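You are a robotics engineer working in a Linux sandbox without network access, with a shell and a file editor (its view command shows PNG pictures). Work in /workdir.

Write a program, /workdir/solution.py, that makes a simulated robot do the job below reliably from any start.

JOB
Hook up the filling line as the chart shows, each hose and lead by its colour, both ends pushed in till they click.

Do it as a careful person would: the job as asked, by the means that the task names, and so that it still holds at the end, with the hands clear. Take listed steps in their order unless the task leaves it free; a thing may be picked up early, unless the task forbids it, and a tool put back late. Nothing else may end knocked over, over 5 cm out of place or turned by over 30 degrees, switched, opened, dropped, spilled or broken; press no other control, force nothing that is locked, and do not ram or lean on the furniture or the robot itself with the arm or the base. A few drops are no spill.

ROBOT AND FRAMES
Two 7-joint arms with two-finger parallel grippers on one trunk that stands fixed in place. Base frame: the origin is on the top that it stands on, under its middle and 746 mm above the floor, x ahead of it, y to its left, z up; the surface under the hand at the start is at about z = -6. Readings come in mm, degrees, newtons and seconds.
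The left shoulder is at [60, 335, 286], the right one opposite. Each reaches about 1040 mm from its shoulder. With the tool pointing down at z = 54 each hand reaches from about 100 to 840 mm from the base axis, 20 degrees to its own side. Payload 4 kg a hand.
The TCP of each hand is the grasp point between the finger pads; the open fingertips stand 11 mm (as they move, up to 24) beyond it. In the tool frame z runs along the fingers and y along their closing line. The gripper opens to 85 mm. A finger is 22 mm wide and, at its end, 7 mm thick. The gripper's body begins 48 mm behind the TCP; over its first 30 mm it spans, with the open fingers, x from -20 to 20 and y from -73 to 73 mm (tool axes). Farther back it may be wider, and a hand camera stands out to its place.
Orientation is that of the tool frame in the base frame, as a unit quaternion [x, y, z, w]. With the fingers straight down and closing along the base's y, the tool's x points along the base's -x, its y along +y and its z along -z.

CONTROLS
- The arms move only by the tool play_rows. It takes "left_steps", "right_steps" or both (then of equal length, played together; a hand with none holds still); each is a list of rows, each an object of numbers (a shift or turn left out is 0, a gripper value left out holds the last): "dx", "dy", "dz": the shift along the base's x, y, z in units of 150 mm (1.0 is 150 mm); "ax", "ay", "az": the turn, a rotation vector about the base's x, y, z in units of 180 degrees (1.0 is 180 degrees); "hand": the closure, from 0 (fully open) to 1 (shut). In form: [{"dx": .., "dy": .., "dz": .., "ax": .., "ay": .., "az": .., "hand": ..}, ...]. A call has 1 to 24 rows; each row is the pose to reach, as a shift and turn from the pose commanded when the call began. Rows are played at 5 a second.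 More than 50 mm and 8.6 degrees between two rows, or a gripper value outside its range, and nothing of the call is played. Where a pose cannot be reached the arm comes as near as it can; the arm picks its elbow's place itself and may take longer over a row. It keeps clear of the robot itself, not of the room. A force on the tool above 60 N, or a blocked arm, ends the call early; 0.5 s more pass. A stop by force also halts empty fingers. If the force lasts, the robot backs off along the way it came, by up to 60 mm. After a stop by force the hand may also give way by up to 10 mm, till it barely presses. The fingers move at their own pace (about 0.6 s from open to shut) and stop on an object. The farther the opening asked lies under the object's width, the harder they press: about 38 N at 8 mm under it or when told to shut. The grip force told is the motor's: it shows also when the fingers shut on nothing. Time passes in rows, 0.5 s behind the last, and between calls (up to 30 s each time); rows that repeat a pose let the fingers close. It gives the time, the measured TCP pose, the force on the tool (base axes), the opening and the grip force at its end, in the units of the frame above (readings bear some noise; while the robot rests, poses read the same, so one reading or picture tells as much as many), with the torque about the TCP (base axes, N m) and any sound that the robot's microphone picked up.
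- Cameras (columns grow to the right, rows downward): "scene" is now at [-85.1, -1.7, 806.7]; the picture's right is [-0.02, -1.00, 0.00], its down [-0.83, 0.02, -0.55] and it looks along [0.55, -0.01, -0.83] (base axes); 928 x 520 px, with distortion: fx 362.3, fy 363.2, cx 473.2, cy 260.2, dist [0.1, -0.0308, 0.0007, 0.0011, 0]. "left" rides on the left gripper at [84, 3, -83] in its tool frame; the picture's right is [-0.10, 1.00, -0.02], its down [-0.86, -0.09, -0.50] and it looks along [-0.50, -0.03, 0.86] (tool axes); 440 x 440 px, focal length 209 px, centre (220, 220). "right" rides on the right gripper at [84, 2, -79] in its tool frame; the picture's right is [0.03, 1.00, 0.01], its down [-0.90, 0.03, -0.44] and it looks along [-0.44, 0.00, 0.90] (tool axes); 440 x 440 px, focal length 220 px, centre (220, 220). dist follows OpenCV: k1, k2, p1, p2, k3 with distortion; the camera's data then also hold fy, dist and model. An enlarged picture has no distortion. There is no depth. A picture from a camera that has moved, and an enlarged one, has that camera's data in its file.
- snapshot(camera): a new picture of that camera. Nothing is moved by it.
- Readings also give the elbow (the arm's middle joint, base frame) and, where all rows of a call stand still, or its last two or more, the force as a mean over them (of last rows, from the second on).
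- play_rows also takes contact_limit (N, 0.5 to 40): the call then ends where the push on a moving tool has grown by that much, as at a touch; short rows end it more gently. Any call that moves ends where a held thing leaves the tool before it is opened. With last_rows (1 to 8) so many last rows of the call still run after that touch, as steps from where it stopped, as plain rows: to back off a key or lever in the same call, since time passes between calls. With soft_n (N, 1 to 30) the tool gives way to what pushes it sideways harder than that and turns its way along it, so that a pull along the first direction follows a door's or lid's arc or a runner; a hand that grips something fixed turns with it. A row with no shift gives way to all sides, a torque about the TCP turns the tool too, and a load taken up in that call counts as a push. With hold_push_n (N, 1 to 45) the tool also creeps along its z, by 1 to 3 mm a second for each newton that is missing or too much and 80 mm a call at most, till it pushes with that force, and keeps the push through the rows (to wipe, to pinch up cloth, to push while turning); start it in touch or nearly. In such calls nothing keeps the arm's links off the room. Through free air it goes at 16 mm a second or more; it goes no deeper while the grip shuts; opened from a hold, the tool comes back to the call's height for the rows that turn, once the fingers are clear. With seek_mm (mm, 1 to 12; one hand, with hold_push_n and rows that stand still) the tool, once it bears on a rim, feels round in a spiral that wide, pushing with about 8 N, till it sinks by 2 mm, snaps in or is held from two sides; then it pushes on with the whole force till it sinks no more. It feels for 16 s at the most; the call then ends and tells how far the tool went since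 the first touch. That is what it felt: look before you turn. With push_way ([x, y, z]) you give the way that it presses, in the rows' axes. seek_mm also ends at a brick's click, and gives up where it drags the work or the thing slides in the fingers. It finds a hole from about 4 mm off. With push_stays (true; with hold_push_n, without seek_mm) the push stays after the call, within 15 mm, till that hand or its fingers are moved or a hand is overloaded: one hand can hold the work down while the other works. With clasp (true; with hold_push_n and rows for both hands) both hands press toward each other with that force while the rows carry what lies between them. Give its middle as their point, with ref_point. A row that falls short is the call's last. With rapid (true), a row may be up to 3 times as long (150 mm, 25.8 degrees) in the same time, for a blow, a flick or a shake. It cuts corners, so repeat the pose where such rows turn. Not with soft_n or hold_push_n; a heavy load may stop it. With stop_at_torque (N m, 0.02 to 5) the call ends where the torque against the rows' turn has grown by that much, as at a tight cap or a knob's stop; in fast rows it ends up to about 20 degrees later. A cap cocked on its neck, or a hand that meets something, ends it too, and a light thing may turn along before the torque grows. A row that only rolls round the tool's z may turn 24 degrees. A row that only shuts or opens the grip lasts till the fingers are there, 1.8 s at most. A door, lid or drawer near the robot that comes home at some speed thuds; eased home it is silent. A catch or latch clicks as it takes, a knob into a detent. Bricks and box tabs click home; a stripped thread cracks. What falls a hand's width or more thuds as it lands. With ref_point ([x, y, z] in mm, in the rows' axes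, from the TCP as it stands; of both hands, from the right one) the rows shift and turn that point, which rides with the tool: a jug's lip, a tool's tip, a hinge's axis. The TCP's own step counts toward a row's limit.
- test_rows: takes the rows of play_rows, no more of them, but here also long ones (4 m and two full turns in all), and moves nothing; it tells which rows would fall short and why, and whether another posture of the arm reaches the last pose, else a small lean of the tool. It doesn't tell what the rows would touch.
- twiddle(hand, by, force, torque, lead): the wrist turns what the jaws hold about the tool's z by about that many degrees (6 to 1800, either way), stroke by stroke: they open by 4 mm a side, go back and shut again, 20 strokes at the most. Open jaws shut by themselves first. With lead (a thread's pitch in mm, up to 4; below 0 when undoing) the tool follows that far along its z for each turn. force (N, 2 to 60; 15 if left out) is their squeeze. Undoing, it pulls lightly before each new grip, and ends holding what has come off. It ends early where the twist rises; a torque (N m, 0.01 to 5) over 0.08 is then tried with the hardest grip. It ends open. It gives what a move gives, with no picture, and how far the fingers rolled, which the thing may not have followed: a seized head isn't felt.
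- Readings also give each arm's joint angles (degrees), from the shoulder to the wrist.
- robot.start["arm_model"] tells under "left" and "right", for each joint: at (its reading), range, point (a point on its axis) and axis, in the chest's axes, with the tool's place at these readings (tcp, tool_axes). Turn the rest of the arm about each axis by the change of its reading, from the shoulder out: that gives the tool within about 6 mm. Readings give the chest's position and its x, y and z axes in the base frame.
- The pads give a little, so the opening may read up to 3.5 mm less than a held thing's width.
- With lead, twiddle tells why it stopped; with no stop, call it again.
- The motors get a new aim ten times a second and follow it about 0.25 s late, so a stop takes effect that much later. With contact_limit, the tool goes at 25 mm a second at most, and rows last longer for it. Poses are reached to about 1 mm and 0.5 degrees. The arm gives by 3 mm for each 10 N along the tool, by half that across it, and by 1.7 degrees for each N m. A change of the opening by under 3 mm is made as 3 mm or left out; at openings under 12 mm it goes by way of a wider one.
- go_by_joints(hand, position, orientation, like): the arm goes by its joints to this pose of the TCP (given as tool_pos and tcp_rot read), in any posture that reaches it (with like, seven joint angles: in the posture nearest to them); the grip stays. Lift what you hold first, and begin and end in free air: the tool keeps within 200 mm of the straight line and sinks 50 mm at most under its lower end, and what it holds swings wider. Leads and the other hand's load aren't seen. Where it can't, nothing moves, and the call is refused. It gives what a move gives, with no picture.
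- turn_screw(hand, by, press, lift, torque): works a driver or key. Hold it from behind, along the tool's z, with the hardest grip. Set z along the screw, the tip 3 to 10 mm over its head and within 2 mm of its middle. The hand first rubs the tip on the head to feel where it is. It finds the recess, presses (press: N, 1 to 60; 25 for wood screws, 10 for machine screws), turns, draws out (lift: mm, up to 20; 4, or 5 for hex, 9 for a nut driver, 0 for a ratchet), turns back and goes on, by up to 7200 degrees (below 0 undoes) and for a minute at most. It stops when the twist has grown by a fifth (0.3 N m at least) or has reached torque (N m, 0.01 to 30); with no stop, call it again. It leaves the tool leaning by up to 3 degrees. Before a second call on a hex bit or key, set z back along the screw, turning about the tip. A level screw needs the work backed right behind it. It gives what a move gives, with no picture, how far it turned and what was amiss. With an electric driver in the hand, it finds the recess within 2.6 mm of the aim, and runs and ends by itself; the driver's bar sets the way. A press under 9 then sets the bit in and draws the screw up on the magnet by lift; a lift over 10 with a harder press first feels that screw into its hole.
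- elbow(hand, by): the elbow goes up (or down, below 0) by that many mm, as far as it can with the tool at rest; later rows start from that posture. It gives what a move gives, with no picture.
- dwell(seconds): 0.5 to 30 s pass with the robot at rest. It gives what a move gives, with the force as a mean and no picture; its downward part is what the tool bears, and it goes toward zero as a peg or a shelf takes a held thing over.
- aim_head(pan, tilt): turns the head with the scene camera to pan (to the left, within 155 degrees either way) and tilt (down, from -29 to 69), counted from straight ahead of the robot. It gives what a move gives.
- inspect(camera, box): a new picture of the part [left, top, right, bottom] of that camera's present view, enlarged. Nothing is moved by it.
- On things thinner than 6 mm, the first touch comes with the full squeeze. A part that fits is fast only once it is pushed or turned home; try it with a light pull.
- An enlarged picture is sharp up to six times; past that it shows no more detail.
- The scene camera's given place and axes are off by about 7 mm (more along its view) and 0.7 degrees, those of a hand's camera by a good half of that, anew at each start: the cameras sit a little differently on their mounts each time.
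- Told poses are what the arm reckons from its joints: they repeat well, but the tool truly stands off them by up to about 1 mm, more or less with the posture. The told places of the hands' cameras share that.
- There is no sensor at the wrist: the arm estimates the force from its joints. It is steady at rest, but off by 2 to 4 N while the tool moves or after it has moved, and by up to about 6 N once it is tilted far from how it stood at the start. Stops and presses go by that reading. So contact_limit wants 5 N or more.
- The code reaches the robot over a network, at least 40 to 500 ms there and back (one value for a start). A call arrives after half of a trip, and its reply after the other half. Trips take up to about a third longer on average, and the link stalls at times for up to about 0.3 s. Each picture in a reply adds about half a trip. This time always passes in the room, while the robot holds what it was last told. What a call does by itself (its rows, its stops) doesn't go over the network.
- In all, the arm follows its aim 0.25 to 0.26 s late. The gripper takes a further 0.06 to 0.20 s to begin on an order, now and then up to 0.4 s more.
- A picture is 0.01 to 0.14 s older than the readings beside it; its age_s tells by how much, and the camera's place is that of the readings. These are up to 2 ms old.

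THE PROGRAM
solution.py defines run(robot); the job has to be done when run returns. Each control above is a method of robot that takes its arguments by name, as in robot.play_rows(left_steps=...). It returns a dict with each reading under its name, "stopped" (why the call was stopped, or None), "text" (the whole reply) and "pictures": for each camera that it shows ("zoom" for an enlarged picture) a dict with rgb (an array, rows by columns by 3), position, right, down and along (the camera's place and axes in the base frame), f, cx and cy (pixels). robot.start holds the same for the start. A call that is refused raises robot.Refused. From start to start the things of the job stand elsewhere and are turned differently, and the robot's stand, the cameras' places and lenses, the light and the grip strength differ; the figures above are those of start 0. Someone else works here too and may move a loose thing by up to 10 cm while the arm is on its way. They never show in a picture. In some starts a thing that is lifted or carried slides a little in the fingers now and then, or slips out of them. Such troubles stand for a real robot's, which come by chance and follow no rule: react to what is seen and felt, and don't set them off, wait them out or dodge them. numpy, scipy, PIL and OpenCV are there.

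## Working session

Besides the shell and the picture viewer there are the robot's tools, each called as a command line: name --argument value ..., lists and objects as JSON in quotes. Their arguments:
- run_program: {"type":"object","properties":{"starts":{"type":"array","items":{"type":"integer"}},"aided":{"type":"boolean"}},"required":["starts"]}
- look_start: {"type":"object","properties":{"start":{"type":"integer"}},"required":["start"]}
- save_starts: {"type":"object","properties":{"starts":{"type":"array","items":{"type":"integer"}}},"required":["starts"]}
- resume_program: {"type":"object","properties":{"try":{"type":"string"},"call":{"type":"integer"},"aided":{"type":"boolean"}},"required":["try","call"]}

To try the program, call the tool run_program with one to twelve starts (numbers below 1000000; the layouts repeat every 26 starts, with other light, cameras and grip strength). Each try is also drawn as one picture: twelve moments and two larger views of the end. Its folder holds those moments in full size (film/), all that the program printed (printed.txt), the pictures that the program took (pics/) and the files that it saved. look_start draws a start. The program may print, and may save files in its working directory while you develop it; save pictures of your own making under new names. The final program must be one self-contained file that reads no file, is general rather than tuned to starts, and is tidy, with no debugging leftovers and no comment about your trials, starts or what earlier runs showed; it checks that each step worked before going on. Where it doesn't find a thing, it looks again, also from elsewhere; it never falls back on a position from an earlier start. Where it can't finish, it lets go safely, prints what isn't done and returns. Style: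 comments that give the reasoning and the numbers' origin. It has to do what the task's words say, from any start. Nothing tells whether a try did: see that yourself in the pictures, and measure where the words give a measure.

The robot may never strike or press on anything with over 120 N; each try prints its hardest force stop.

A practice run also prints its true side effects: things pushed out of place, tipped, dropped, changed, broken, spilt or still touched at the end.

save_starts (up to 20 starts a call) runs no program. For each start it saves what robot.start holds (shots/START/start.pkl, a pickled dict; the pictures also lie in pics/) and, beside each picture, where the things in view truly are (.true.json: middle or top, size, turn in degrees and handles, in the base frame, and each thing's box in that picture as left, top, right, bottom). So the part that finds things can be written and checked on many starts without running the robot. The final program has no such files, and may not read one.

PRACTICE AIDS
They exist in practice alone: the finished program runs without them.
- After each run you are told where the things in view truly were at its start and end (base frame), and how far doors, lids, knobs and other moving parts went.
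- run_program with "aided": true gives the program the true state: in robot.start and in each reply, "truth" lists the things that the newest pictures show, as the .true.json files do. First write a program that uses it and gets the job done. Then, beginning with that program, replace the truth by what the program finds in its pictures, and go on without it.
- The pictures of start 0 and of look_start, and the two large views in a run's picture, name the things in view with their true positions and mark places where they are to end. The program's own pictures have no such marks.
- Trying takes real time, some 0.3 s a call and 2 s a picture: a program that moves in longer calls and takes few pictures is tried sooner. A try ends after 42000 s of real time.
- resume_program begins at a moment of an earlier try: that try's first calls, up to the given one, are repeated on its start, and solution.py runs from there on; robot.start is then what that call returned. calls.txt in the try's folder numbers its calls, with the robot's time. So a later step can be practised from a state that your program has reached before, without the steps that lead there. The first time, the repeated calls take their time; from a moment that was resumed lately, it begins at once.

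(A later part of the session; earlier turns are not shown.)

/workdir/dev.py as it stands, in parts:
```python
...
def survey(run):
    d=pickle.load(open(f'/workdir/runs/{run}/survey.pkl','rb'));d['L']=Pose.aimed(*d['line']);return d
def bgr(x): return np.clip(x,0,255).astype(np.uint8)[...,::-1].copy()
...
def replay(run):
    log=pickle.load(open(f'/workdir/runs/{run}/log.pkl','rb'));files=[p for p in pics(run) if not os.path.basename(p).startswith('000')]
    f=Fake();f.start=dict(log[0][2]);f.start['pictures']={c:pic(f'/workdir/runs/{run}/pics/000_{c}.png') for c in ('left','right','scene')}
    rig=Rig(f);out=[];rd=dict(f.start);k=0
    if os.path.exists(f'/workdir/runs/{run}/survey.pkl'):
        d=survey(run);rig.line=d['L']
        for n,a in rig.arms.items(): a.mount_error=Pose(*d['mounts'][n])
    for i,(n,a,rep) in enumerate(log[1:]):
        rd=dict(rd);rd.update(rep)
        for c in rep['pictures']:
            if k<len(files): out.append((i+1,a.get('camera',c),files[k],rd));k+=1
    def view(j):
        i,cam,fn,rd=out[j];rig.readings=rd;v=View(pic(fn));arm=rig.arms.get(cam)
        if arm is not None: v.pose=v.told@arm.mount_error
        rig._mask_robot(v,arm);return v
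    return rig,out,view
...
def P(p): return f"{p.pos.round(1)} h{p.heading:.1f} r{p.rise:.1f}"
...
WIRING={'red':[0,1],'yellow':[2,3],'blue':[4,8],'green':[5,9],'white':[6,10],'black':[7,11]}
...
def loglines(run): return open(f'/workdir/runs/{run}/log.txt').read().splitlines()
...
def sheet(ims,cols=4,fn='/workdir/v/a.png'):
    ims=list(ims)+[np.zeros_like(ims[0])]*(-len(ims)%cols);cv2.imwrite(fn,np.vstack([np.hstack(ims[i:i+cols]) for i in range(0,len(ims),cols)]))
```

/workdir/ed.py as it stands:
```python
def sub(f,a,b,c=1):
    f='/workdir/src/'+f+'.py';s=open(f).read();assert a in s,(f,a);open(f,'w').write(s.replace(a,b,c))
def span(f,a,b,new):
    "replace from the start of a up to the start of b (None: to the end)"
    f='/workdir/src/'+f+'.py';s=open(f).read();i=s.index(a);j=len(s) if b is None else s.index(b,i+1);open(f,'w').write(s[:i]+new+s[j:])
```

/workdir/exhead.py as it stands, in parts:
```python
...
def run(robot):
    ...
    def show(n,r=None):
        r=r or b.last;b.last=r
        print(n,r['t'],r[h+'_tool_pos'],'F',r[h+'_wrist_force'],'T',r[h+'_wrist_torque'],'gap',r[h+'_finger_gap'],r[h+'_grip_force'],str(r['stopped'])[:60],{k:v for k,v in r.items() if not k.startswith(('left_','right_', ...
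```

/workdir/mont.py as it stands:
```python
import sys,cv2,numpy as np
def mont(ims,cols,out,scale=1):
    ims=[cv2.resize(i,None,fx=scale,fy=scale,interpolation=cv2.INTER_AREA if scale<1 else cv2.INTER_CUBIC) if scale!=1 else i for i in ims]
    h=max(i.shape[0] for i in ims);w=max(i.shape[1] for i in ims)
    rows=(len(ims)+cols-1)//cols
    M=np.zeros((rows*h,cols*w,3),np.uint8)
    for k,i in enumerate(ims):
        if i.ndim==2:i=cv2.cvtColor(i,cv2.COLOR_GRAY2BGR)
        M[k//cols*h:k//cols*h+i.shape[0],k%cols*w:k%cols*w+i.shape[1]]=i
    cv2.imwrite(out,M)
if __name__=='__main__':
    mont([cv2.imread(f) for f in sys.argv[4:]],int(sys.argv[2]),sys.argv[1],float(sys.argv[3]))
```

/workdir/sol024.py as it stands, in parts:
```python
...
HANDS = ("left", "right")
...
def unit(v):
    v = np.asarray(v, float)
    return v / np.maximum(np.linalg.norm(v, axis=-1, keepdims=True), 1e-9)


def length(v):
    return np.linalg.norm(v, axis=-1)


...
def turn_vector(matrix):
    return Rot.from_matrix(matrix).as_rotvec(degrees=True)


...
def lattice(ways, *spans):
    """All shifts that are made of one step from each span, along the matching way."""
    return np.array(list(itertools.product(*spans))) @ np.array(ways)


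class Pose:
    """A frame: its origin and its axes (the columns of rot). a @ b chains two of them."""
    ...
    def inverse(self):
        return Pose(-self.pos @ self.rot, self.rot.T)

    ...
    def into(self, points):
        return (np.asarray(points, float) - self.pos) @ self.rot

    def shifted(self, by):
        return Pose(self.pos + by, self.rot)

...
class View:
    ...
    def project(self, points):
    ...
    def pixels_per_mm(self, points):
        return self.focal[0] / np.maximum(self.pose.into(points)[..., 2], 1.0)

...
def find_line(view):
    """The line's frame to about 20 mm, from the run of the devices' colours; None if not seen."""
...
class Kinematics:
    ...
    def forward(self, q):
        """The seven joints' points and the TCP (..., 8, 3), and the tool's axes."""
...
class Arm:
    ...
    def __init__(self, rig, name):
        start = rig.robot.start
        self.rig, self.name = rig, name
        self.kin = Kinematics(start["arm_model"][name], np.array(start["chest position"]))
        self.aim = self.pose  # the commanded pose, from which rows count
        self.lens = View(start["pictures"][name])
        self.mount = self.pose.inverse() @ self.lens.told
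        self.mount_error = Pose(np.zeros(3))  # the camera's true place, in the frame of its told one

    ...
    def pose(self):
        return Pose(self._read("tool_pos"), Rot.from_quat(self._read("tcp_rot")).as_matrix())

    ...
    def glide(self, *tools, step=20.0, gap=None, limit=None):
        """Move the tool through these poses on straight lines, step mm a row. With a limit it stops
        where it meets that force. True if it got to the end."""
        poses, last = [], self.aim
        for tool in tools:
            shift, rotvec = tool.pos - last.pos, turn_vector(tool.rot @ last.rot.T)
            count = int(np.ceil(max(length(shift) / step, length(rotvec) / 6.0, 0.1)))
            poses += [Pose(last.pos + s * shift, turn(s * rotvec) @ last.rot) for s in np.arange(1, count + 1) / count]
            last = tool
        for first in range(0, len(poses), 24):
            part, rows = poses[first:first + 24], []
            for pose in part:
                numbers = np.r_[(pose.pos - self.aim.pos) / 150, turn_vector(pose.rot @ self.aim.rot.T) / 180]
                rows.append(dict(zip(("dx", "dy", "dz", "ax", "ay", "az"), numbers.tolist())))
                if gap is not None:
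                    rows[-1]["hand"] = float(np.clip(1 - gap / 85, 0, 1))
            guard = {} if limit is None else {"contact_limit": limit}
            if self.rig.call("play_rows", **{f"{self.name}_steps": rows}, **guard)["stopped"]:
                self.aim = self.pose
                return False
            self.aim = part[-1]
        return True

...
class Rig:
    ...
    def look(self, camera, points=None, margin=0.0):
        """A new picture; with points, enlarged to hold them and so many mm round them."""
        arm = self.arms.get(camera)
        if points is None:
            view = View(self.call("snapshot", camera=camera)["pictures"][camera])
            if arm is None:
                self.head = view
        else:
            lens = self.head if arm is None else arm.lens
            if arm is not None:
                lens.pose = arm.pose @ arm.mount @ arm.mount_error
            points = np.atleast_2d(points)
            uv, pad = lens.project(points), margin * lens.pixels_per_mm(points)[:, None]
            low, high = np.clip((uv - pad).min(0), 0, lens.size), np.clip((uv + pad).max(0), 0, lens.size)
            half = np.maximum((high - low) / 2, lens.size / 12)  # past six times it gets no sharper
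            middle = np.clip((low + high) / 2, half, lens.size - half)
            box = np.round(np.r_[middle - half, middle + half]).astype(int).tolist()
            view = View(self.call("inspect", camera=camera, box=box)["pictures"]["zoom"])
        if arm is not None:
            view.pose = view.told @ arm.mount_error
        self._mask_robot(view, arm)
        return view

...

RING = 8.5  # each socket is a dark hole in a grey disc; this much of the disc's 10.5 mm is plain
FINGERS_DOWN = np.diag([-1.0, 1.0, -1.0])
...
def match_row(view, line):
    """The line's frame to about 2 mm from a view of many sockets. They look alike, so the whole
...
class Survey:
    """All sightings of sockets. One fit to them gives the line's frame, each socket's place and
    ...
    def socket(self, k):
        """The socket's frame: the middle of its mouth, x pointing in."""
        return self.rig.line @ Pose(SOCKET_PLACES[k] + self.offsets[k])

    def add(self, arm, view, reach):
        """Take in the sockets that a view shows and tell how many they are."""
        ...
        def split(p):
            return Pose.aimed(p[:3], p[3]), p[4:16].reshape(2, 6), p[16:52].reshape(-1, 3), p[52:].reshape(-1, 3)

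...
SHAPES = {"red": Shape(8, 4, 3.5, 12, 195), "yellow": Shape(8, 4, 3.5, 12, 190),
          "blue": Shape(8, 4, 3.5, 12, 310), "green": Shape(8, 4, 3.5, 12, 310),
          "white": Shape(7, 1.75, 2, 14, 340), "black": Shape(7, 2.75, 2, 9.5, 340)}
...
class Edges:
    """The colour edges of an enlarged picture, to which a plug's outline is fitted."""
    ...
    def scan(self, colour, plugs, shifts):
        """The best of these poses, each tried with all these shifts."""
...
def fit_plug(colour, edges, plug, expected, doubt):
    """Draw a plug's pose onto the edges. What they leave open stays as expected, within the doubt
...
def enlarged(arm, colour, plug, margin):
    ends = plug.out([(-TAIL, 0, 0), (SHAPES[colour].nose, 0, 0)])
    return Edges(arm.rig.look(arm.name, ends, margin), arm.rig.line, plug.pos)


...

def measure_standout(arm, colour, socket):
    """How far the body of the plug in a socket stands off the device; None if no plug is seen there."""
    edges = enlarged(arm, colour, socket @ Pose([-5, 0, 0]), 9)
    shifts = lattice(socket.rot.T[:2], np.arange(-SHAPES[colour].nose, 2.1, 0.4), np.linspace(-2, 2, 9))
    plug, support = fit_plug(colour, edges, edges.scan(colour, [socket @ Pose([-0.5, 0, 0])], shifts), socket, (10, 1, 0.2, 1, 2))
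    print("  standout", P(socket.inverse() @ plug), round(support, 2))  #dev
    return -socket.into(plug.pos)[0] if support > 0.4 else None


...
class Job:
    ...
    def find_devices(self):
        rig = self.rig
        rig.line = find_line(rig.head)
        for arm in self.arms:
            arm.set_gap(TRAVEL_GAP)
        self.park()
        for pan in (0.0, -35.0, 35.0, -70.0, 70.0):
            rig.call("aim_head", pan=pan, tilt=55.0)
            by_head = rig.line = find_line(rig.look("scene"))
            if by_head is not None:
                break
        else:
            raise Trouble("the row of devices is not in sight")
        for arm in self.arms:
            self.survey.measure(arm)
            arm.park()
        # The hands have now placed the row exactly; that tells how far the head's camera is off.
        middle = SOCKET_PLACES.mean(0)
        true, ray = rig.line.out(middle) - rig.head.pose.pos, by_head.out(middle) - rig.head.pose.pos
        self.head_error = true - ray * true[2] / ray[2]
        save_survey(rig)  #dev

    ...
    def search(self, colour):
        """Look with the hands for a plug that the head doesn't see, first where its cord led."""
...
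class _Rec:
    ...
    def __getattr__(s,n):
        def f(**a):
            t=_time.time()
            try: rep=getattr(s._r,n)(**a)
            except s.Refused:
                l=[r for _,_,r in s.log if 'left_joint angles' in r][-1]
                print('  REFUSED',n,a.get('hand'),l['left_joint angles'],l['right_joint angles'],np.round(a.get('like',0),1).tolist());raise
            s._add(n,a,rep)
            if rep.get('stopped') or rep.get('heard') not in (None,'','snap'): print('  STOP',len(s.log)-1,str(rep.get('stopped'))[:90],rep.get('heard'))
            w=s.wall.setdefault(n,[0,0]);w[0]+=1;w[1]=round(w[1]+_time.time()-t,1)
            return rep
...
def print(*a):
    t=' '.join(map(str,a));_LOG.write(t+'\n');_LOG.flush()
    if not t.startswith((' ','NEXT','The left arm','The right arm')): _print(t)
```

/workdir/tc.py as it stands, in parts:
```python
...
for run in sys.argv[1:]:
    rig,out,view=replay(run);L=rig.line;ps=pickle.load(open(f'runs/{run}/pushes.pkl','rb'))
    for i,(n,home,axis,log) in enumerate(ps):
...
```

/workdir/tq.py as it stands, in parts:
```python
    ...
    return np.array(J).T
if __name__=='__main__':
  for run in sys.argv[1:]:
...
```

```bash
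cd /workdir && cat > t21.py <<'E'
from dev import *
def resurvey(run,verbose=True):
    rig,out,view=replay(run);log=pickle.load(open(f'runs/{run}/log.pkl','rb'))
    for a in rig.arms.values(): a.mount_error=Pose(np.zeros(3))
    rig.line=find_line(view(0));S=Survey(rig);ims=[]
    for j,(c,cam,fn,rd) in enumerate(out[1:],1):
        if cam=='scene': break
        v=view(j);arm=rig.arms[cam];b=len(S.sightings)
        if log[c][0]=='snapshot':
            l=match_row(v,rig.line)
            if l is None: print('no row');continue
            rig.line=l;S.add(arm,v,7)
        else: S.add(arm,v,9)
        if verbose: print(c,cam,[s[1] for s in S.sightings[b:]],P(rig.line),arm.mount_error.pos,turn_vector(arm.mount_error.rot))
    return rig,S
if __name__=='__main__':
    rig,S=resurvey(sys.argv[1])
    for v,(h,told) in enumerate(S.views):
        cam=told@rig.arms[HANDS[h]].mount_error;r=[]
        for s in S.sightings:
            if s[0]==v: c=cam.into(S.socket(s[1]).pos);r.append((c[:2]/c[2]-s[2:])*c[2])
        print(v,h,np.array(r).round(1).tolist())
    print(S.offsets.round(1).T)
E
python3 t21.py 024_start15
```

```text
11 left [0, 1, 2, 3, 4, 5, 6, 7, 8, 9] [531.6 242.5 -12.6] h-5.4 r0.0 [0. 0. 0.] [-0.    0.14  0.19]
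14 left [3, 4, 5] [524.4 242.9  -4.9] h-5.4 r0.0 [ -0.08   0.72 -10.52] [-0.18  0.09  0.21]
17 left [3, 4, 5, 6] [525.6 244.1  -4.2] h-5.4 r0.0 [ 1.03  1.53 -9.92] [-0.25  0.12  0.21]
19 left [3, 4, 5] [525.3 244.2  -4.4] h-5.4 r0.0 [  0.85   1.32 -10.01] [-0.24  0.15  0.19]
21 left [4, 5] [525.3 244.8  -4.5] h-5.3 r0.0 [ 1.36  1.02 -9.95] [-0.27  0.16  0.18]
26 right [2, 3, 4, 5, 6, 7, 8, 9, 10, 11] [526.1 244.8  -4.7] h-5.5 r0.0 [-0.6   0.5  -2.51] [-0.02  0.15 -0.04]
28 right [6, 7, 8] [526.  244.8  -4.6] h-5.5 r0.0 [-0.69  0.32 -2.53] [-0.05  0.16 -0.03]
30 right [5, 6, 7, 8] [526.  245.1  -5. ] h-5.5 r0.0 [-0.45 -0.56 -2.65] [-0.15  0.17 -0.03]
32 right [6, 7, 8] [526.  245.1  -4.9] h-5.5 r0.0 [-0.42 -0.31 -2.68] [-0.13  0.18 -0.03]
34 right [6, 7] [525.9 245.5  -4.9] h-5.5 r0.0 [-0.15 -0.01 -2.48] [-0.09  0.19 -0.04]
0 0 [[0.0, 0.3], [0.1, 0.3], [0.0, 0.4], [0.0, 0.4], [0.1, 0.4], [0.1, 0.3], [0.1, 0.3], [0.1, 0.3], [0.1, 0.4], [0.1, 0.3]]
1 0 [[0.5, -0.2], [0.4, -0.2], [0.3, -0.2]]
2 0 [[-0.2, -0.4], [-0.2, -0.4], [-0.1, -0.4], [-0.2, -0.4]]
3 0 [[-0.2, 0.2], [-0.2, 0.2], [-0.2, 0.2]]
4 0 [[-0.1, 0.1], [-0.0, 0.1]]
5 1 [[0.0, -0.1], [-0.1, -0.0], [-0.0, -0.1], [-0.1, -0.1], [0.0, -0.1], [0.0, -0.0], [0.1, -0.0], [0.0, -0.0], [0.1, -0.1], [0.1, -0.1]]
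6 1 [[0.0, -0.2], [0.0, -0.1], [0.1, -0.1]]
7 1 [[0.0, 0.0], [-0.0, -0.1], [-0.1, -0.1], [-0.3, -0.2]]
8 1 [[0.0, 0.0], [0.1, -0.0], [0.1, -0.1]]
9 1 [[-0.1, 0.4], [0.0, 0.4]]
[[-0.  -0.   0.1 -0.  -0.  -0.  -0.1 -0.1  0.   0.1  0.  -0. ]
 [-0.  -0.1 -0.1 -0.1 -0.1 -0.   0.1  0.1  0.2  0.1 -0.  -0. ]
 [-0.1 -0.1 -0.1  0.   0.   0.   0.   0.1  0.1 -0.   0.   0. ]]
```

```bash
cd /workdir && cat > seated.py <<'E'
T={'023_start10':((862,-182,41),(272,-170,41)),'023_start2':((465,276,40),(524,-311,39)),'023_start3':((474,148,40),(544,-438,39)),'023_start6':((477,148,46),(488,-442,46)),'023_start7':((389,259,45),(389,-331,44)),'023_start8':((463,218,40),(533,-367,39)),'023_start9':((487,202,38),(490,-388,38)),'023_start17':((511,181,45),(460,-407,45)),
'024_start12':((480,124,39),(472,-466,39)),'024_start15':((512,248,41),(459,-340,41)),'024_start16':((483,225,44),(453,-365,44)),'024_start18':((420,166,45),(483,-421,45)),'024_start19':((447,185,45),(509,-401,45)),'024_start20':((405,207,37),(379,-383,37)),'024_start21':((460,238,44),(517,-349,44)),'024_start23':((438,243,37),(430,-347,36)),'024_start25':((456,210,39),(450,-380,39))}
E
cat > t22.py <<'E'
from dev import *
from seated import T
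import re
for r,(a,b) in T.items():
    d=survey(r);L=d['L'];e=L.into([a,b])-[(-10,0,46),(-9.5,-590,46)]
    so={'left':[],'right':[]};hs={'left':[],'right':[]};Ls=loglines(r)
    for i,l in enumerate(Ls):
        if 'HOOK' in l: h=l.split()[1]
        if l.startswith('  standout') and '!' in Ls[i-1]: so[h].append(float(re.search(r'\[\s*([-\d.]+)',l).group(1)))
    print(r[9:].ljust(2),e.round(1).ravel(),*[d['mounts'][h][0].round(1) for h in HANDS],[float(np.mean(so[h]).round(1)) for h in HANDS],sum('hole None' in l for l in Ls))
E
python3 t22.py
```

```text
10 [ 0.  -0.6  0.3 -2.7 -0.8  0.3] [-3.1 -2.1  4.1] [ 0.3 -1.   0.1] [-0.7, 0.3] 0
2  [-1.2 -1.  -0.4 -2.4 -1.  -1.4] [-1.5 -2.2  4.7] [ 4.9  2.  -0.5] [0.9, 0.3] 0
3  [-1.6  0.2  0.6 -2.2 -0.  -0.4] [ 1.6  2.7 -4.8] [-0.3  1.  -3.4] [0.3, 0.1] 0
6  [-1.3 -0.4 -0.2 -2.1 -0.5 -0.2] [-1.2  3.   6.3] [-0.2 -0.6  2.8] [-0.1, 0.6] 0
7  [-1.  -0.4  0.5 -2.2 -0.4 -0.5] [-3.4  0.6 -5.3] [-2.4 -2.7 -1.6] [0.3, 0.9] 0
8  [-1.3 -1.4  0.5 -0.3 -0.5 -0.5] [0.1 1.6 7.8] [-1.9  2.9 -8. ] [0.4, -0.1] 0
9  [-1.4 -0.6  0.3 -1.5 -0.6  0.3] [-1.7  0.4 -4.1] [ 1.5 -1.3 -3.5] [0.6, -0.3] 0
17 [-1.8  0.  -0.9 -1.5 -0.2 -0.9] [ 4.3 -1.  -6.3] [ 1.2 -5.   3.4] [0.5, 0.2] 0
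12 [-1.6 -0.1 -0.2 -0.6 -0.1 -0.2] [-1.2 -1.3 -4.3] [ 3.4  5.4 -1.7] [0.4, -0.0] 0
15 [-4.1  1.2 -0.1 -1.2  0.8 -0.1] [ 2.   0.7 -9.7] [-0.2 -0.  -2.5] [-0.7, 0.2] 1
16 [-3.5  0.1 -0.5 -2.4 -0.7 -0.5] [-3.4  1.2 -1.1] [-2.5 -1.3  3.8] [0.1, 0.1] 0
18 [-3.  -0.1 -0.   0.1 -0.4 -0. ] [0.5 2.7 0.6] [-0.5  1.6  2.6] [0.8, 0.3] 0
19 [-1.9 -0.3 -0.3  1.3  0.4 -0.3] [-2.8 -2.1  4.6] [ -0.8   0.4 -12.6] [0.5, 1.9] 0
20 [-1.4  1.2  0.3 -0.8  0.6  0.3] [-1.3  2.7  4.8] [-1.3 -0.9  3.4] [-0.8, 0.8] 0
21 [-0.7 -0.   0.8 -1.8  0.2  0.8] [-1.4  2.   1.2] [ -1.   -0.3 -14.6] [-0.2, 0.8] 0
23 [-2.3 -0.   1.  -2.  -0.1 -0. ] [1.1 1.5 1.3] [ 1.1  3.5 -6. ] [0.2, 0.3] 0
25 [-1.9  0.5 -0.5 -1.3  0.5 -0.5] [-1.5  1.4 -4.4] [ 4.1 -1.2  1.1] [1.1, 0.5] 0
```

```bash
cd /workdir && cat > t23.py <<'E'
from dev import *
run=sys.argv[1];PU=pickle.load(open(f'runs/{run}/pushes.pkl','rb'));Ls=loglines(run);n=0
rig,out,view=replay(run)
for i,l in enumerate(Ls):
    if 'HOOK' in l or 'AGAIN' in l: h=l[:26]
    if l.startswith('  hole'): hole=l
    if l.startswith('  push'):
        e=PU[n][3][0];a=rig.arms[PU[n][0]]
        print(h,e[6].round(),Ls[i+1][11:27],hole[7:],(a.kin.forward(e[6])[0][7]-e[2]).round(1));n+=1
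log=pickle.load(open(f'runs/{run}/log.pkl','rb'))
print([log[c][2]['left_joint angles'] for c in (10,13,16,18,20)])
print(set((tuple(r['chest position']),r['chest axes'][0][1]) for _,_,r in log if 'chest position' in r))
E
python3 t23.py 024_start15 | cut -c1-330; grep STOP runs/024_start15/log.txt | cut -c1-120
```

```text
  HOOK left URN OUT swing  [-142.  -40. -136.  116.  125.  -34.   48.] [0.1 0.7 0.5] h- [ 0.    0.53 -0.22] [ 0.2 -0.4  0.3]
  HOOK right FILTER IN swi [ 54.  54.   5.  67.   5.  54. 120.] [0.2 0.9 0.6] h0 [-0.    0.59 -0.04] [ 0.4 -0.3 -0.6]
  HOOK left FILTER OUT swi [-109.  -59. -108.  108.  111.  -57.   35.] [-0.4  0.   0.4] [-0.    0.15 -0.9 ] [0.3 0.7 0.2]
  HOOK right PUMP IN swing [ 54.  44.  14.  92.  -4.  38. 134.] [0.2 1.  0.5] h0 [-0.    0.48  0.12] [ 0.5 -0.   0.7]
  HOOK left BATTERY POWER  [-105.  -75. -134.   30.  142.  -59.  -53.] [-0.7 -0.5  0.2] [ 0.   -0.91  1.46] [ 0.3  0.9 -0. ]
  HOOK left PUMP POWER swi [-108.  -58. -139.   72.  146.  -55.  -24.] [ 0.8 -0.3  0.4] [ 0.   -0.43  0.27] [-0.9 -0.2  0. ]
  HOOK left SWITCH START s [-104.  -76. -129.   28.  147.  -73.  -52.] [ 2.1  0.2 -0. ] [ 0.   -0.65  0.96] [0.6 0.9 0.2]
  HOOK right PUMP START sw [ -1.  50. -55. 111.  68.  51.  82.] [0.  0.4 0.5] h- [ 0.    0.13 -0.09] [ 0.  -0.4  0.4]
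  HOOK right NOZZLES A swi [  5.  32. -18. 123.  39.  22. 119.] [0.8 0.2 0.5] h0 [0.   0.02 0.31] [-0.8 -0.3 -0.4]
  HOOK right PUMP A swing  [  6.  64. -70.  98.  76.  71.  77.] [-0.1  0.5  0.5] [-0.    0.39 -0.7 ] [-0.3 -0.1 -0.1]
  HOOK left PUMP B swing - [ 25.  52. -40.  88.  52.  52. 100.] [-3.6  1.  -0.4] None [0.1 0.  0.1]
  AGAIN left PUMP B at [ - [ 36.  46. -22.  92.  35.  42. 110.] [-3.9  0.9 -0.4] None [-0.5 -0.3 -0.1]
  AGAIN left PUMP B at [ - [ 36.  46. -22.  91.  34.  43. 110.] [-4.1  0.9 -0.3] None [-0.   0.  -0.1]
  HOOK left NOZZLES B swin [ 73.  68.  39.  44. 149. -69. -42.] [-3.5  0.5 -0.4] [-0.    0.47 -3.25] [-0.6  0.1  0.1]
  AGAIN left NOZZLES B at  [ 52.  55. -12.  70.  14.  39. 118.] [-3.9  1.  -0.4] [-0.    0.47 -3.25] [-0.6  0.1 -0.4]
  AGAIN left NOZZLES B at  [ 52.  55. -12.  70.  13.  38. 118.] [-3.7  1.  -0.4] [-0.    0.47 -3.25] [0.  0.1 0.3]
[[-87.8, -21.0, -139.0, 118.0, 20.3, 27.5, 113.1], [-95.4, -43.0, -151.9, 125.9, 114.0, 26.6, 7.0], [-124.0, -30.9, -149.0, 106.6, 142.3, -31.0, 38.8], [-101.8, -51.2, -111.1, 90.4, 129.7, -61.5, 4.6], [-95.7, -56.6, -118.0, 78.9, 154.0, -62.5, -68.4]]
{((-0.1, 0.1, 285.8), -0.0001), ((-0.1, 0.1, 285.8), 0.0001), ((-0.1, 0.1, 285.8), 0.0)}
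  STOP 199 stopped in row 2 (left hand): the force on the tool changed by as much as was asked; the c None
```

```bash
cd /workdir && python3 - <<'E'
from ed import *
span('h_fit','def measure_standout',None,'''def find_disc(edges, socket):
    """The socket as this picture shows it, by the rim of its grey disc round the plug. In an unlike
    posture the arm's reckoning differs from the survey's by up to 4 mm."""
    eye = socket.into(edges.view.pose.pos)
    angles = np.arctan2(eye[2], eye[1]) + np.linspace(-1.7, 1.7, 35)
    rim = socket.out(DISC * np.stack([0 * angles, np.cos(angles), np.sin(angles)], -1))
    normals = unit(np.gradient(edges.view.project(rim), axis=0))[:, ::-1] * (1, -1)
    shifts = lattice(socket.rot.T[1:], np.linspace(-3, 3, 31), np.linspace(-6, 6, 61))
    strength = np.divide(*edges.strength("fine", edges.view.project(rim + shifts[:, None]), normals))
    score = (strength / (strength + 0.05)).mean(1)
    print("  disc", shifts[score.argmax()] @ socket.rot, round(score.max(), 2))  #dev
    return socket.shifted(shifts[score.argmax()])


def measure_standout(arm, colour, socket):
    """How far the body of the plug in a socket stands off the device; None if no plug is seen there."""
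    edges = enlarged(arm, colour, socket @ Pose([-5, 0, 0]), 12)
    socket = find_disc(edges, socket)
    shifts = lattice(socket.rot.T[:2], np.arange(-SHAPES[colour].nose, 2.1, 0.4), np.linspace(-1, 1, 5))
    plug, support = fit_plug(colour, edges, edges.scan(colour, [socket @ Pose([-0.5, 0, 0])], shifts), socket, (10, 1, 0.2, 1, 2))
    print("  standout", P(socket.inverse() @ plug), round(support, 2))  #dev
    return -socket.into(plug.pos)[0] if support > 0.4 else None


''')
sub('e_survey',"RING = 8.5  # each socket is a dark hole in a grey disc; this much of the disc's 10.5 mm is plain","DISC, RING = 10.5, 8.5  # each socket is a dark hole in a grey disc: its radius, and that of its plain part")
E
cat > t24.py <<'E'
import dev
from dev import *
res=[];ims=[]
def go(run):
    rig,out,view=replay(run);S=Survey(rig);log=pickle.load(open(f'runs/{run}/log.pkl','rb'))
    for j,(c,cam,fn,rd) in enumerate(out):
        if cam=='scene' or log[c][0]!='inspect' or c<40: continue
        if log[c+1][0]=='play_rows' and 'contact_limit' in log[c+1][1] and rd[cam+'_finger_gap']<19 if c+1<len(log) else 0: continue
        v=view(j);d=[length(v.project(S.socket(k).out([-17,0,0]))-v.size/2)/v.pixels_per_mm(S.socket(k).pos) for k in range(12)];k=int(np.argmin(d))
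        if d[k]>5: continue
        col=next(c for c in WIRING if k in WIRING[c]);e=Edges(v,rig.line,S.socket(k).pos);dev.enlarged=lambda *a:e
        txt=[];dev.print=lambda *a:txt.append(a)
        so=measure_standout(None,col,S.socket(k));sk=find_disc(e,S.socket(k))
        res.append((run,c,k,so,txt[0][1][1:],txt[0][2],txt[1][2]))
        if so is None or abs(so)>1.5:
            print(res[-1][:3],so and round(so,1),*res[-1][4:],rd[cam+'_finger_gap'])
            im=bgr(v.rgb);a=np.linspace(0,6.28,30)
            for p in v.project(sk.out(DISC*np.c_[0*a,np.cos(a),np.sin(a)])): cv2.circle(im,tuple(p.round().astype(int).tolist()),2,(255,0,255),-1)
            im=cv2.resize(im,(220,260),interpolation=cv2.INTER_AREA);cv2.putText(im,f'{run[9:]} {c}',(3,14),0,.5,(0,0,255),1);ims.append(im)
for r in sys.argv[1:]: go(r)
x=np.array([r[3] for r in res if r[3] is not None]);x=x[abs(x)<1.5];print(len(res),x.mean(),x.std(),np.percentile([r[5] for r in res],[0,5,50]))
if ims: sheet(ims[:18],6)
E
rm -f v/a.png; time python3 t24.py 024_start15 020_start10 024_start19 024_start16 020_start14
```

```text
('024_start15', 224, 11) 1.8 [-0.8  0.8] 0.73 0.73 23.9
('020_start10', 110, 6) None [-1.   1.2] 0.59 0.04 34.5
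('020_start10', 113, 7) -1.8 [-3.  -0.2] 0.62 0.96 26.5
('020_start10', 131, 9) -1.6 [-1.6  0.6] 0.7 1.0 23.7
('020_start10', 152, 11) None [ 0.6 -1.8] 0.69 0.0 23.9
('020_start10', 183, 6) None [-0.4  0. ] 0.85 0.0 23.7
('020_start10', 477, 2) -1.7 [ 1.2 -4.4] 0.73 0.74 26.5
('020_start10', 659, 0) 2.8 [0.  1.4] 0.73 0.88 24.4
('020_start10', 663, 0) 2.9 [0.  0.8] 0.79 1.0 27.6
('020_start10', 952, 0) None [ 0.4 -4. ] 0.51 0.21 23.9
('020_start10', 984, 6) 1.7 [0.  0.4] 0.89 0.86 23.9
('024_start19', 363, 9) -1.9 [0.4 3.2] 0.7 1.0 25.5
('024_start19', 549, 11) None [ 1.2 -6. ] 0.57 0.3 23.7
137 0.018328005327827742 0.48041357102612103 [0.51 0.69 0.87]
real	0m12.457s
user	0m11.781s
sys	0m0.203s
```

View /workdir/v/a.png

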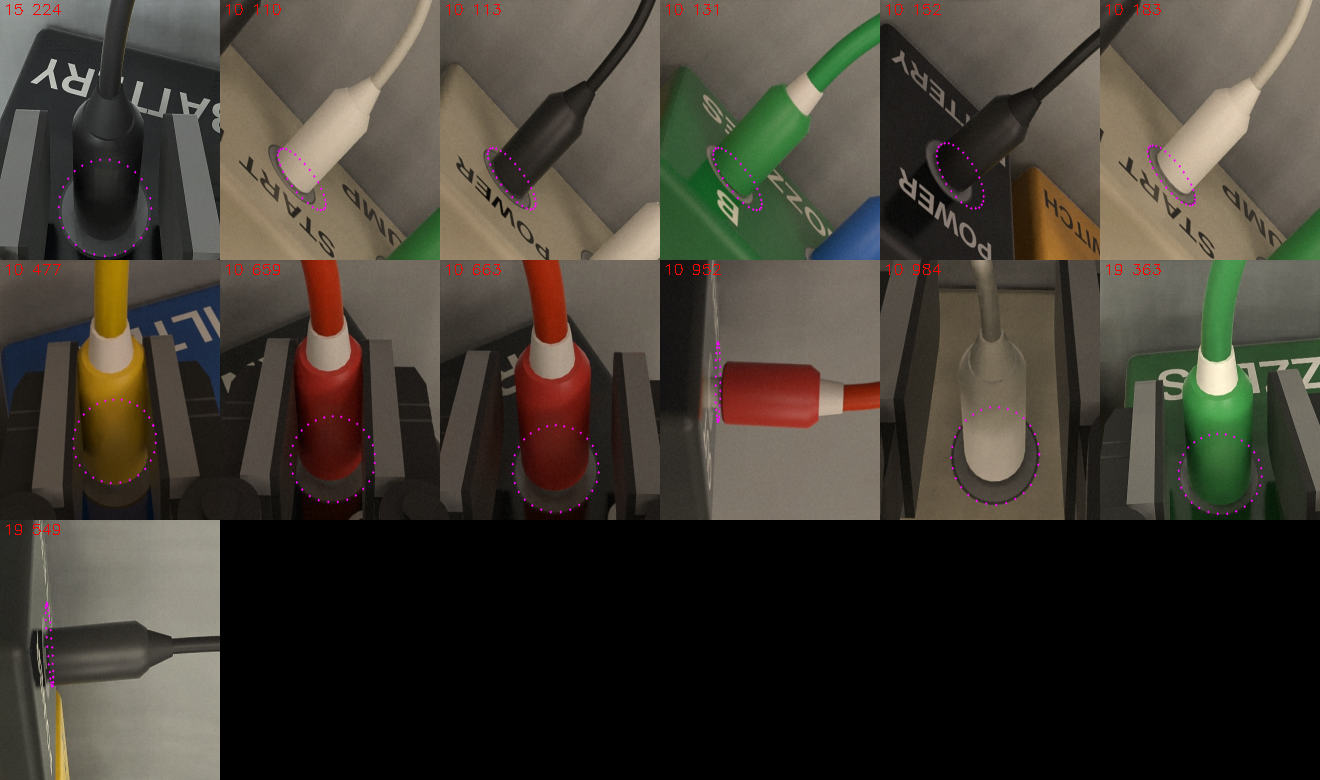

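```bash
cd /workdir && wc -l src/*.py && diff -r src src024 ; cat build.sh; cat ed.py; ls runs | tail -12
```

```text
  107 src/a_head.py
   55 src/b_view.py
   78 src/c_line.py
  426 src/d_kin.py
  156 src/e_survey.py
   45 src/f_chart.py
  131 src/g_cords.py
  185 src/h_fit.py
  161 src/i_move.py
  122 src/j_plug.py
  397 src/k_job.py
 1863 total
diff -r src/e_survey.py src024/e_survey.py
3c3
< DISC, RING = 10.5, 8.5  # each socket is a dark hole in a grey disc: its radius, and that of its plain part
---
> RING = 8.5  # each socket is a dark hole in a grey disc; this much of the disc's 10.5 mm is plain
diff -r src/h_fit.py src024/h_fit.py
162,175d161
< def find_disc(edges, socket):
<     """The socket as this picture shows it, by the rim of its grey disc round the plug. In an unlike
<     posture the arm's reckoning differs from the survey's by up to 4 mm."""
<     eye = socket.into(edges.view.pose.pos)
<     angles = np.arctan2(eye[2], eye[1]) + np.linspace(-1.7, 1.7, 35)
<     rim = socket.out(DISC * np.stack([0 * angles, np.cos(angles), np.sin(angles)], -1))
<     normals = unit(np.gradient(edges.view.project(rim), axis=0))[:, ::-1] * (1, -1)
<     shifts = lattice(socket.rot.T[1:], np.linspace(-3, 3, 31), np.linspace(-6, 6, 61))
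<     strength = np.divide(*edges.strength("fine", edges.view.project(rim + shifts[:, None]), normals))
<     score = (strength / (strength + 0.05)).mean(1)
<     print("  disc", shifts[score.argmax()] @ socket.rot, round(score.max(), 2))  #dev
<     return socket.shifted(shifts[score.argmax()])
< 
< 
178,180c164,165
<     edges = enlarged(arm, colour, socket @ Pose([-5, 0, 0]), 12)
<     socket = find_disc(edges, socket)
<     shifts = lattice(socket.rot.T[:2], np.arange(-SHAPES[colour].nose, 2.1, 0.4), np.linspace(-1, 1, 5))
---
>     edges = enlarged(arm, colour, socket @ Pose([-5, 0, 0]), 9)
>     shifts = lattice(socket.rot.T[:2], np.arange(-SHAPES[colour].nose, 2.1, 0.4), np.linspace(-2, 2, 9))
#!/bin/bash
# build.sh [final]: dev build has the recorder and the lines marked #dev
cd /workdir
if [ "$1" = final ]; then cat src/*.py | grep -v '  #dev$' > solution.py; else cat src/*.py $1 devrec.py > solution.py; fi
python3 -m py_compile solution.py && wc -l solution.py
def sub(f,a,b,c=1):
    f='/workdir/src/'+f+'.py';s=open(f).read();assert a in s,(f,a);open(f,'w').write(s.replace(a,b,c))
def span(f,a,b,new):
    "replace from the start of a up to the start of b (None: to the end)"
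    f='/workdir/src/'+f+'.py';s=open(f).read();i=s.index(a);j=len(s) if b is None else s.index(b,i+1);open(f,'w').write(s[:i]+new+s[j:])
023_start8
023_start9
024_start12
024_start15
024_start16
024_start18
024_start19
024_start20
024_start21
024_start23
024_start25
024_start6
```

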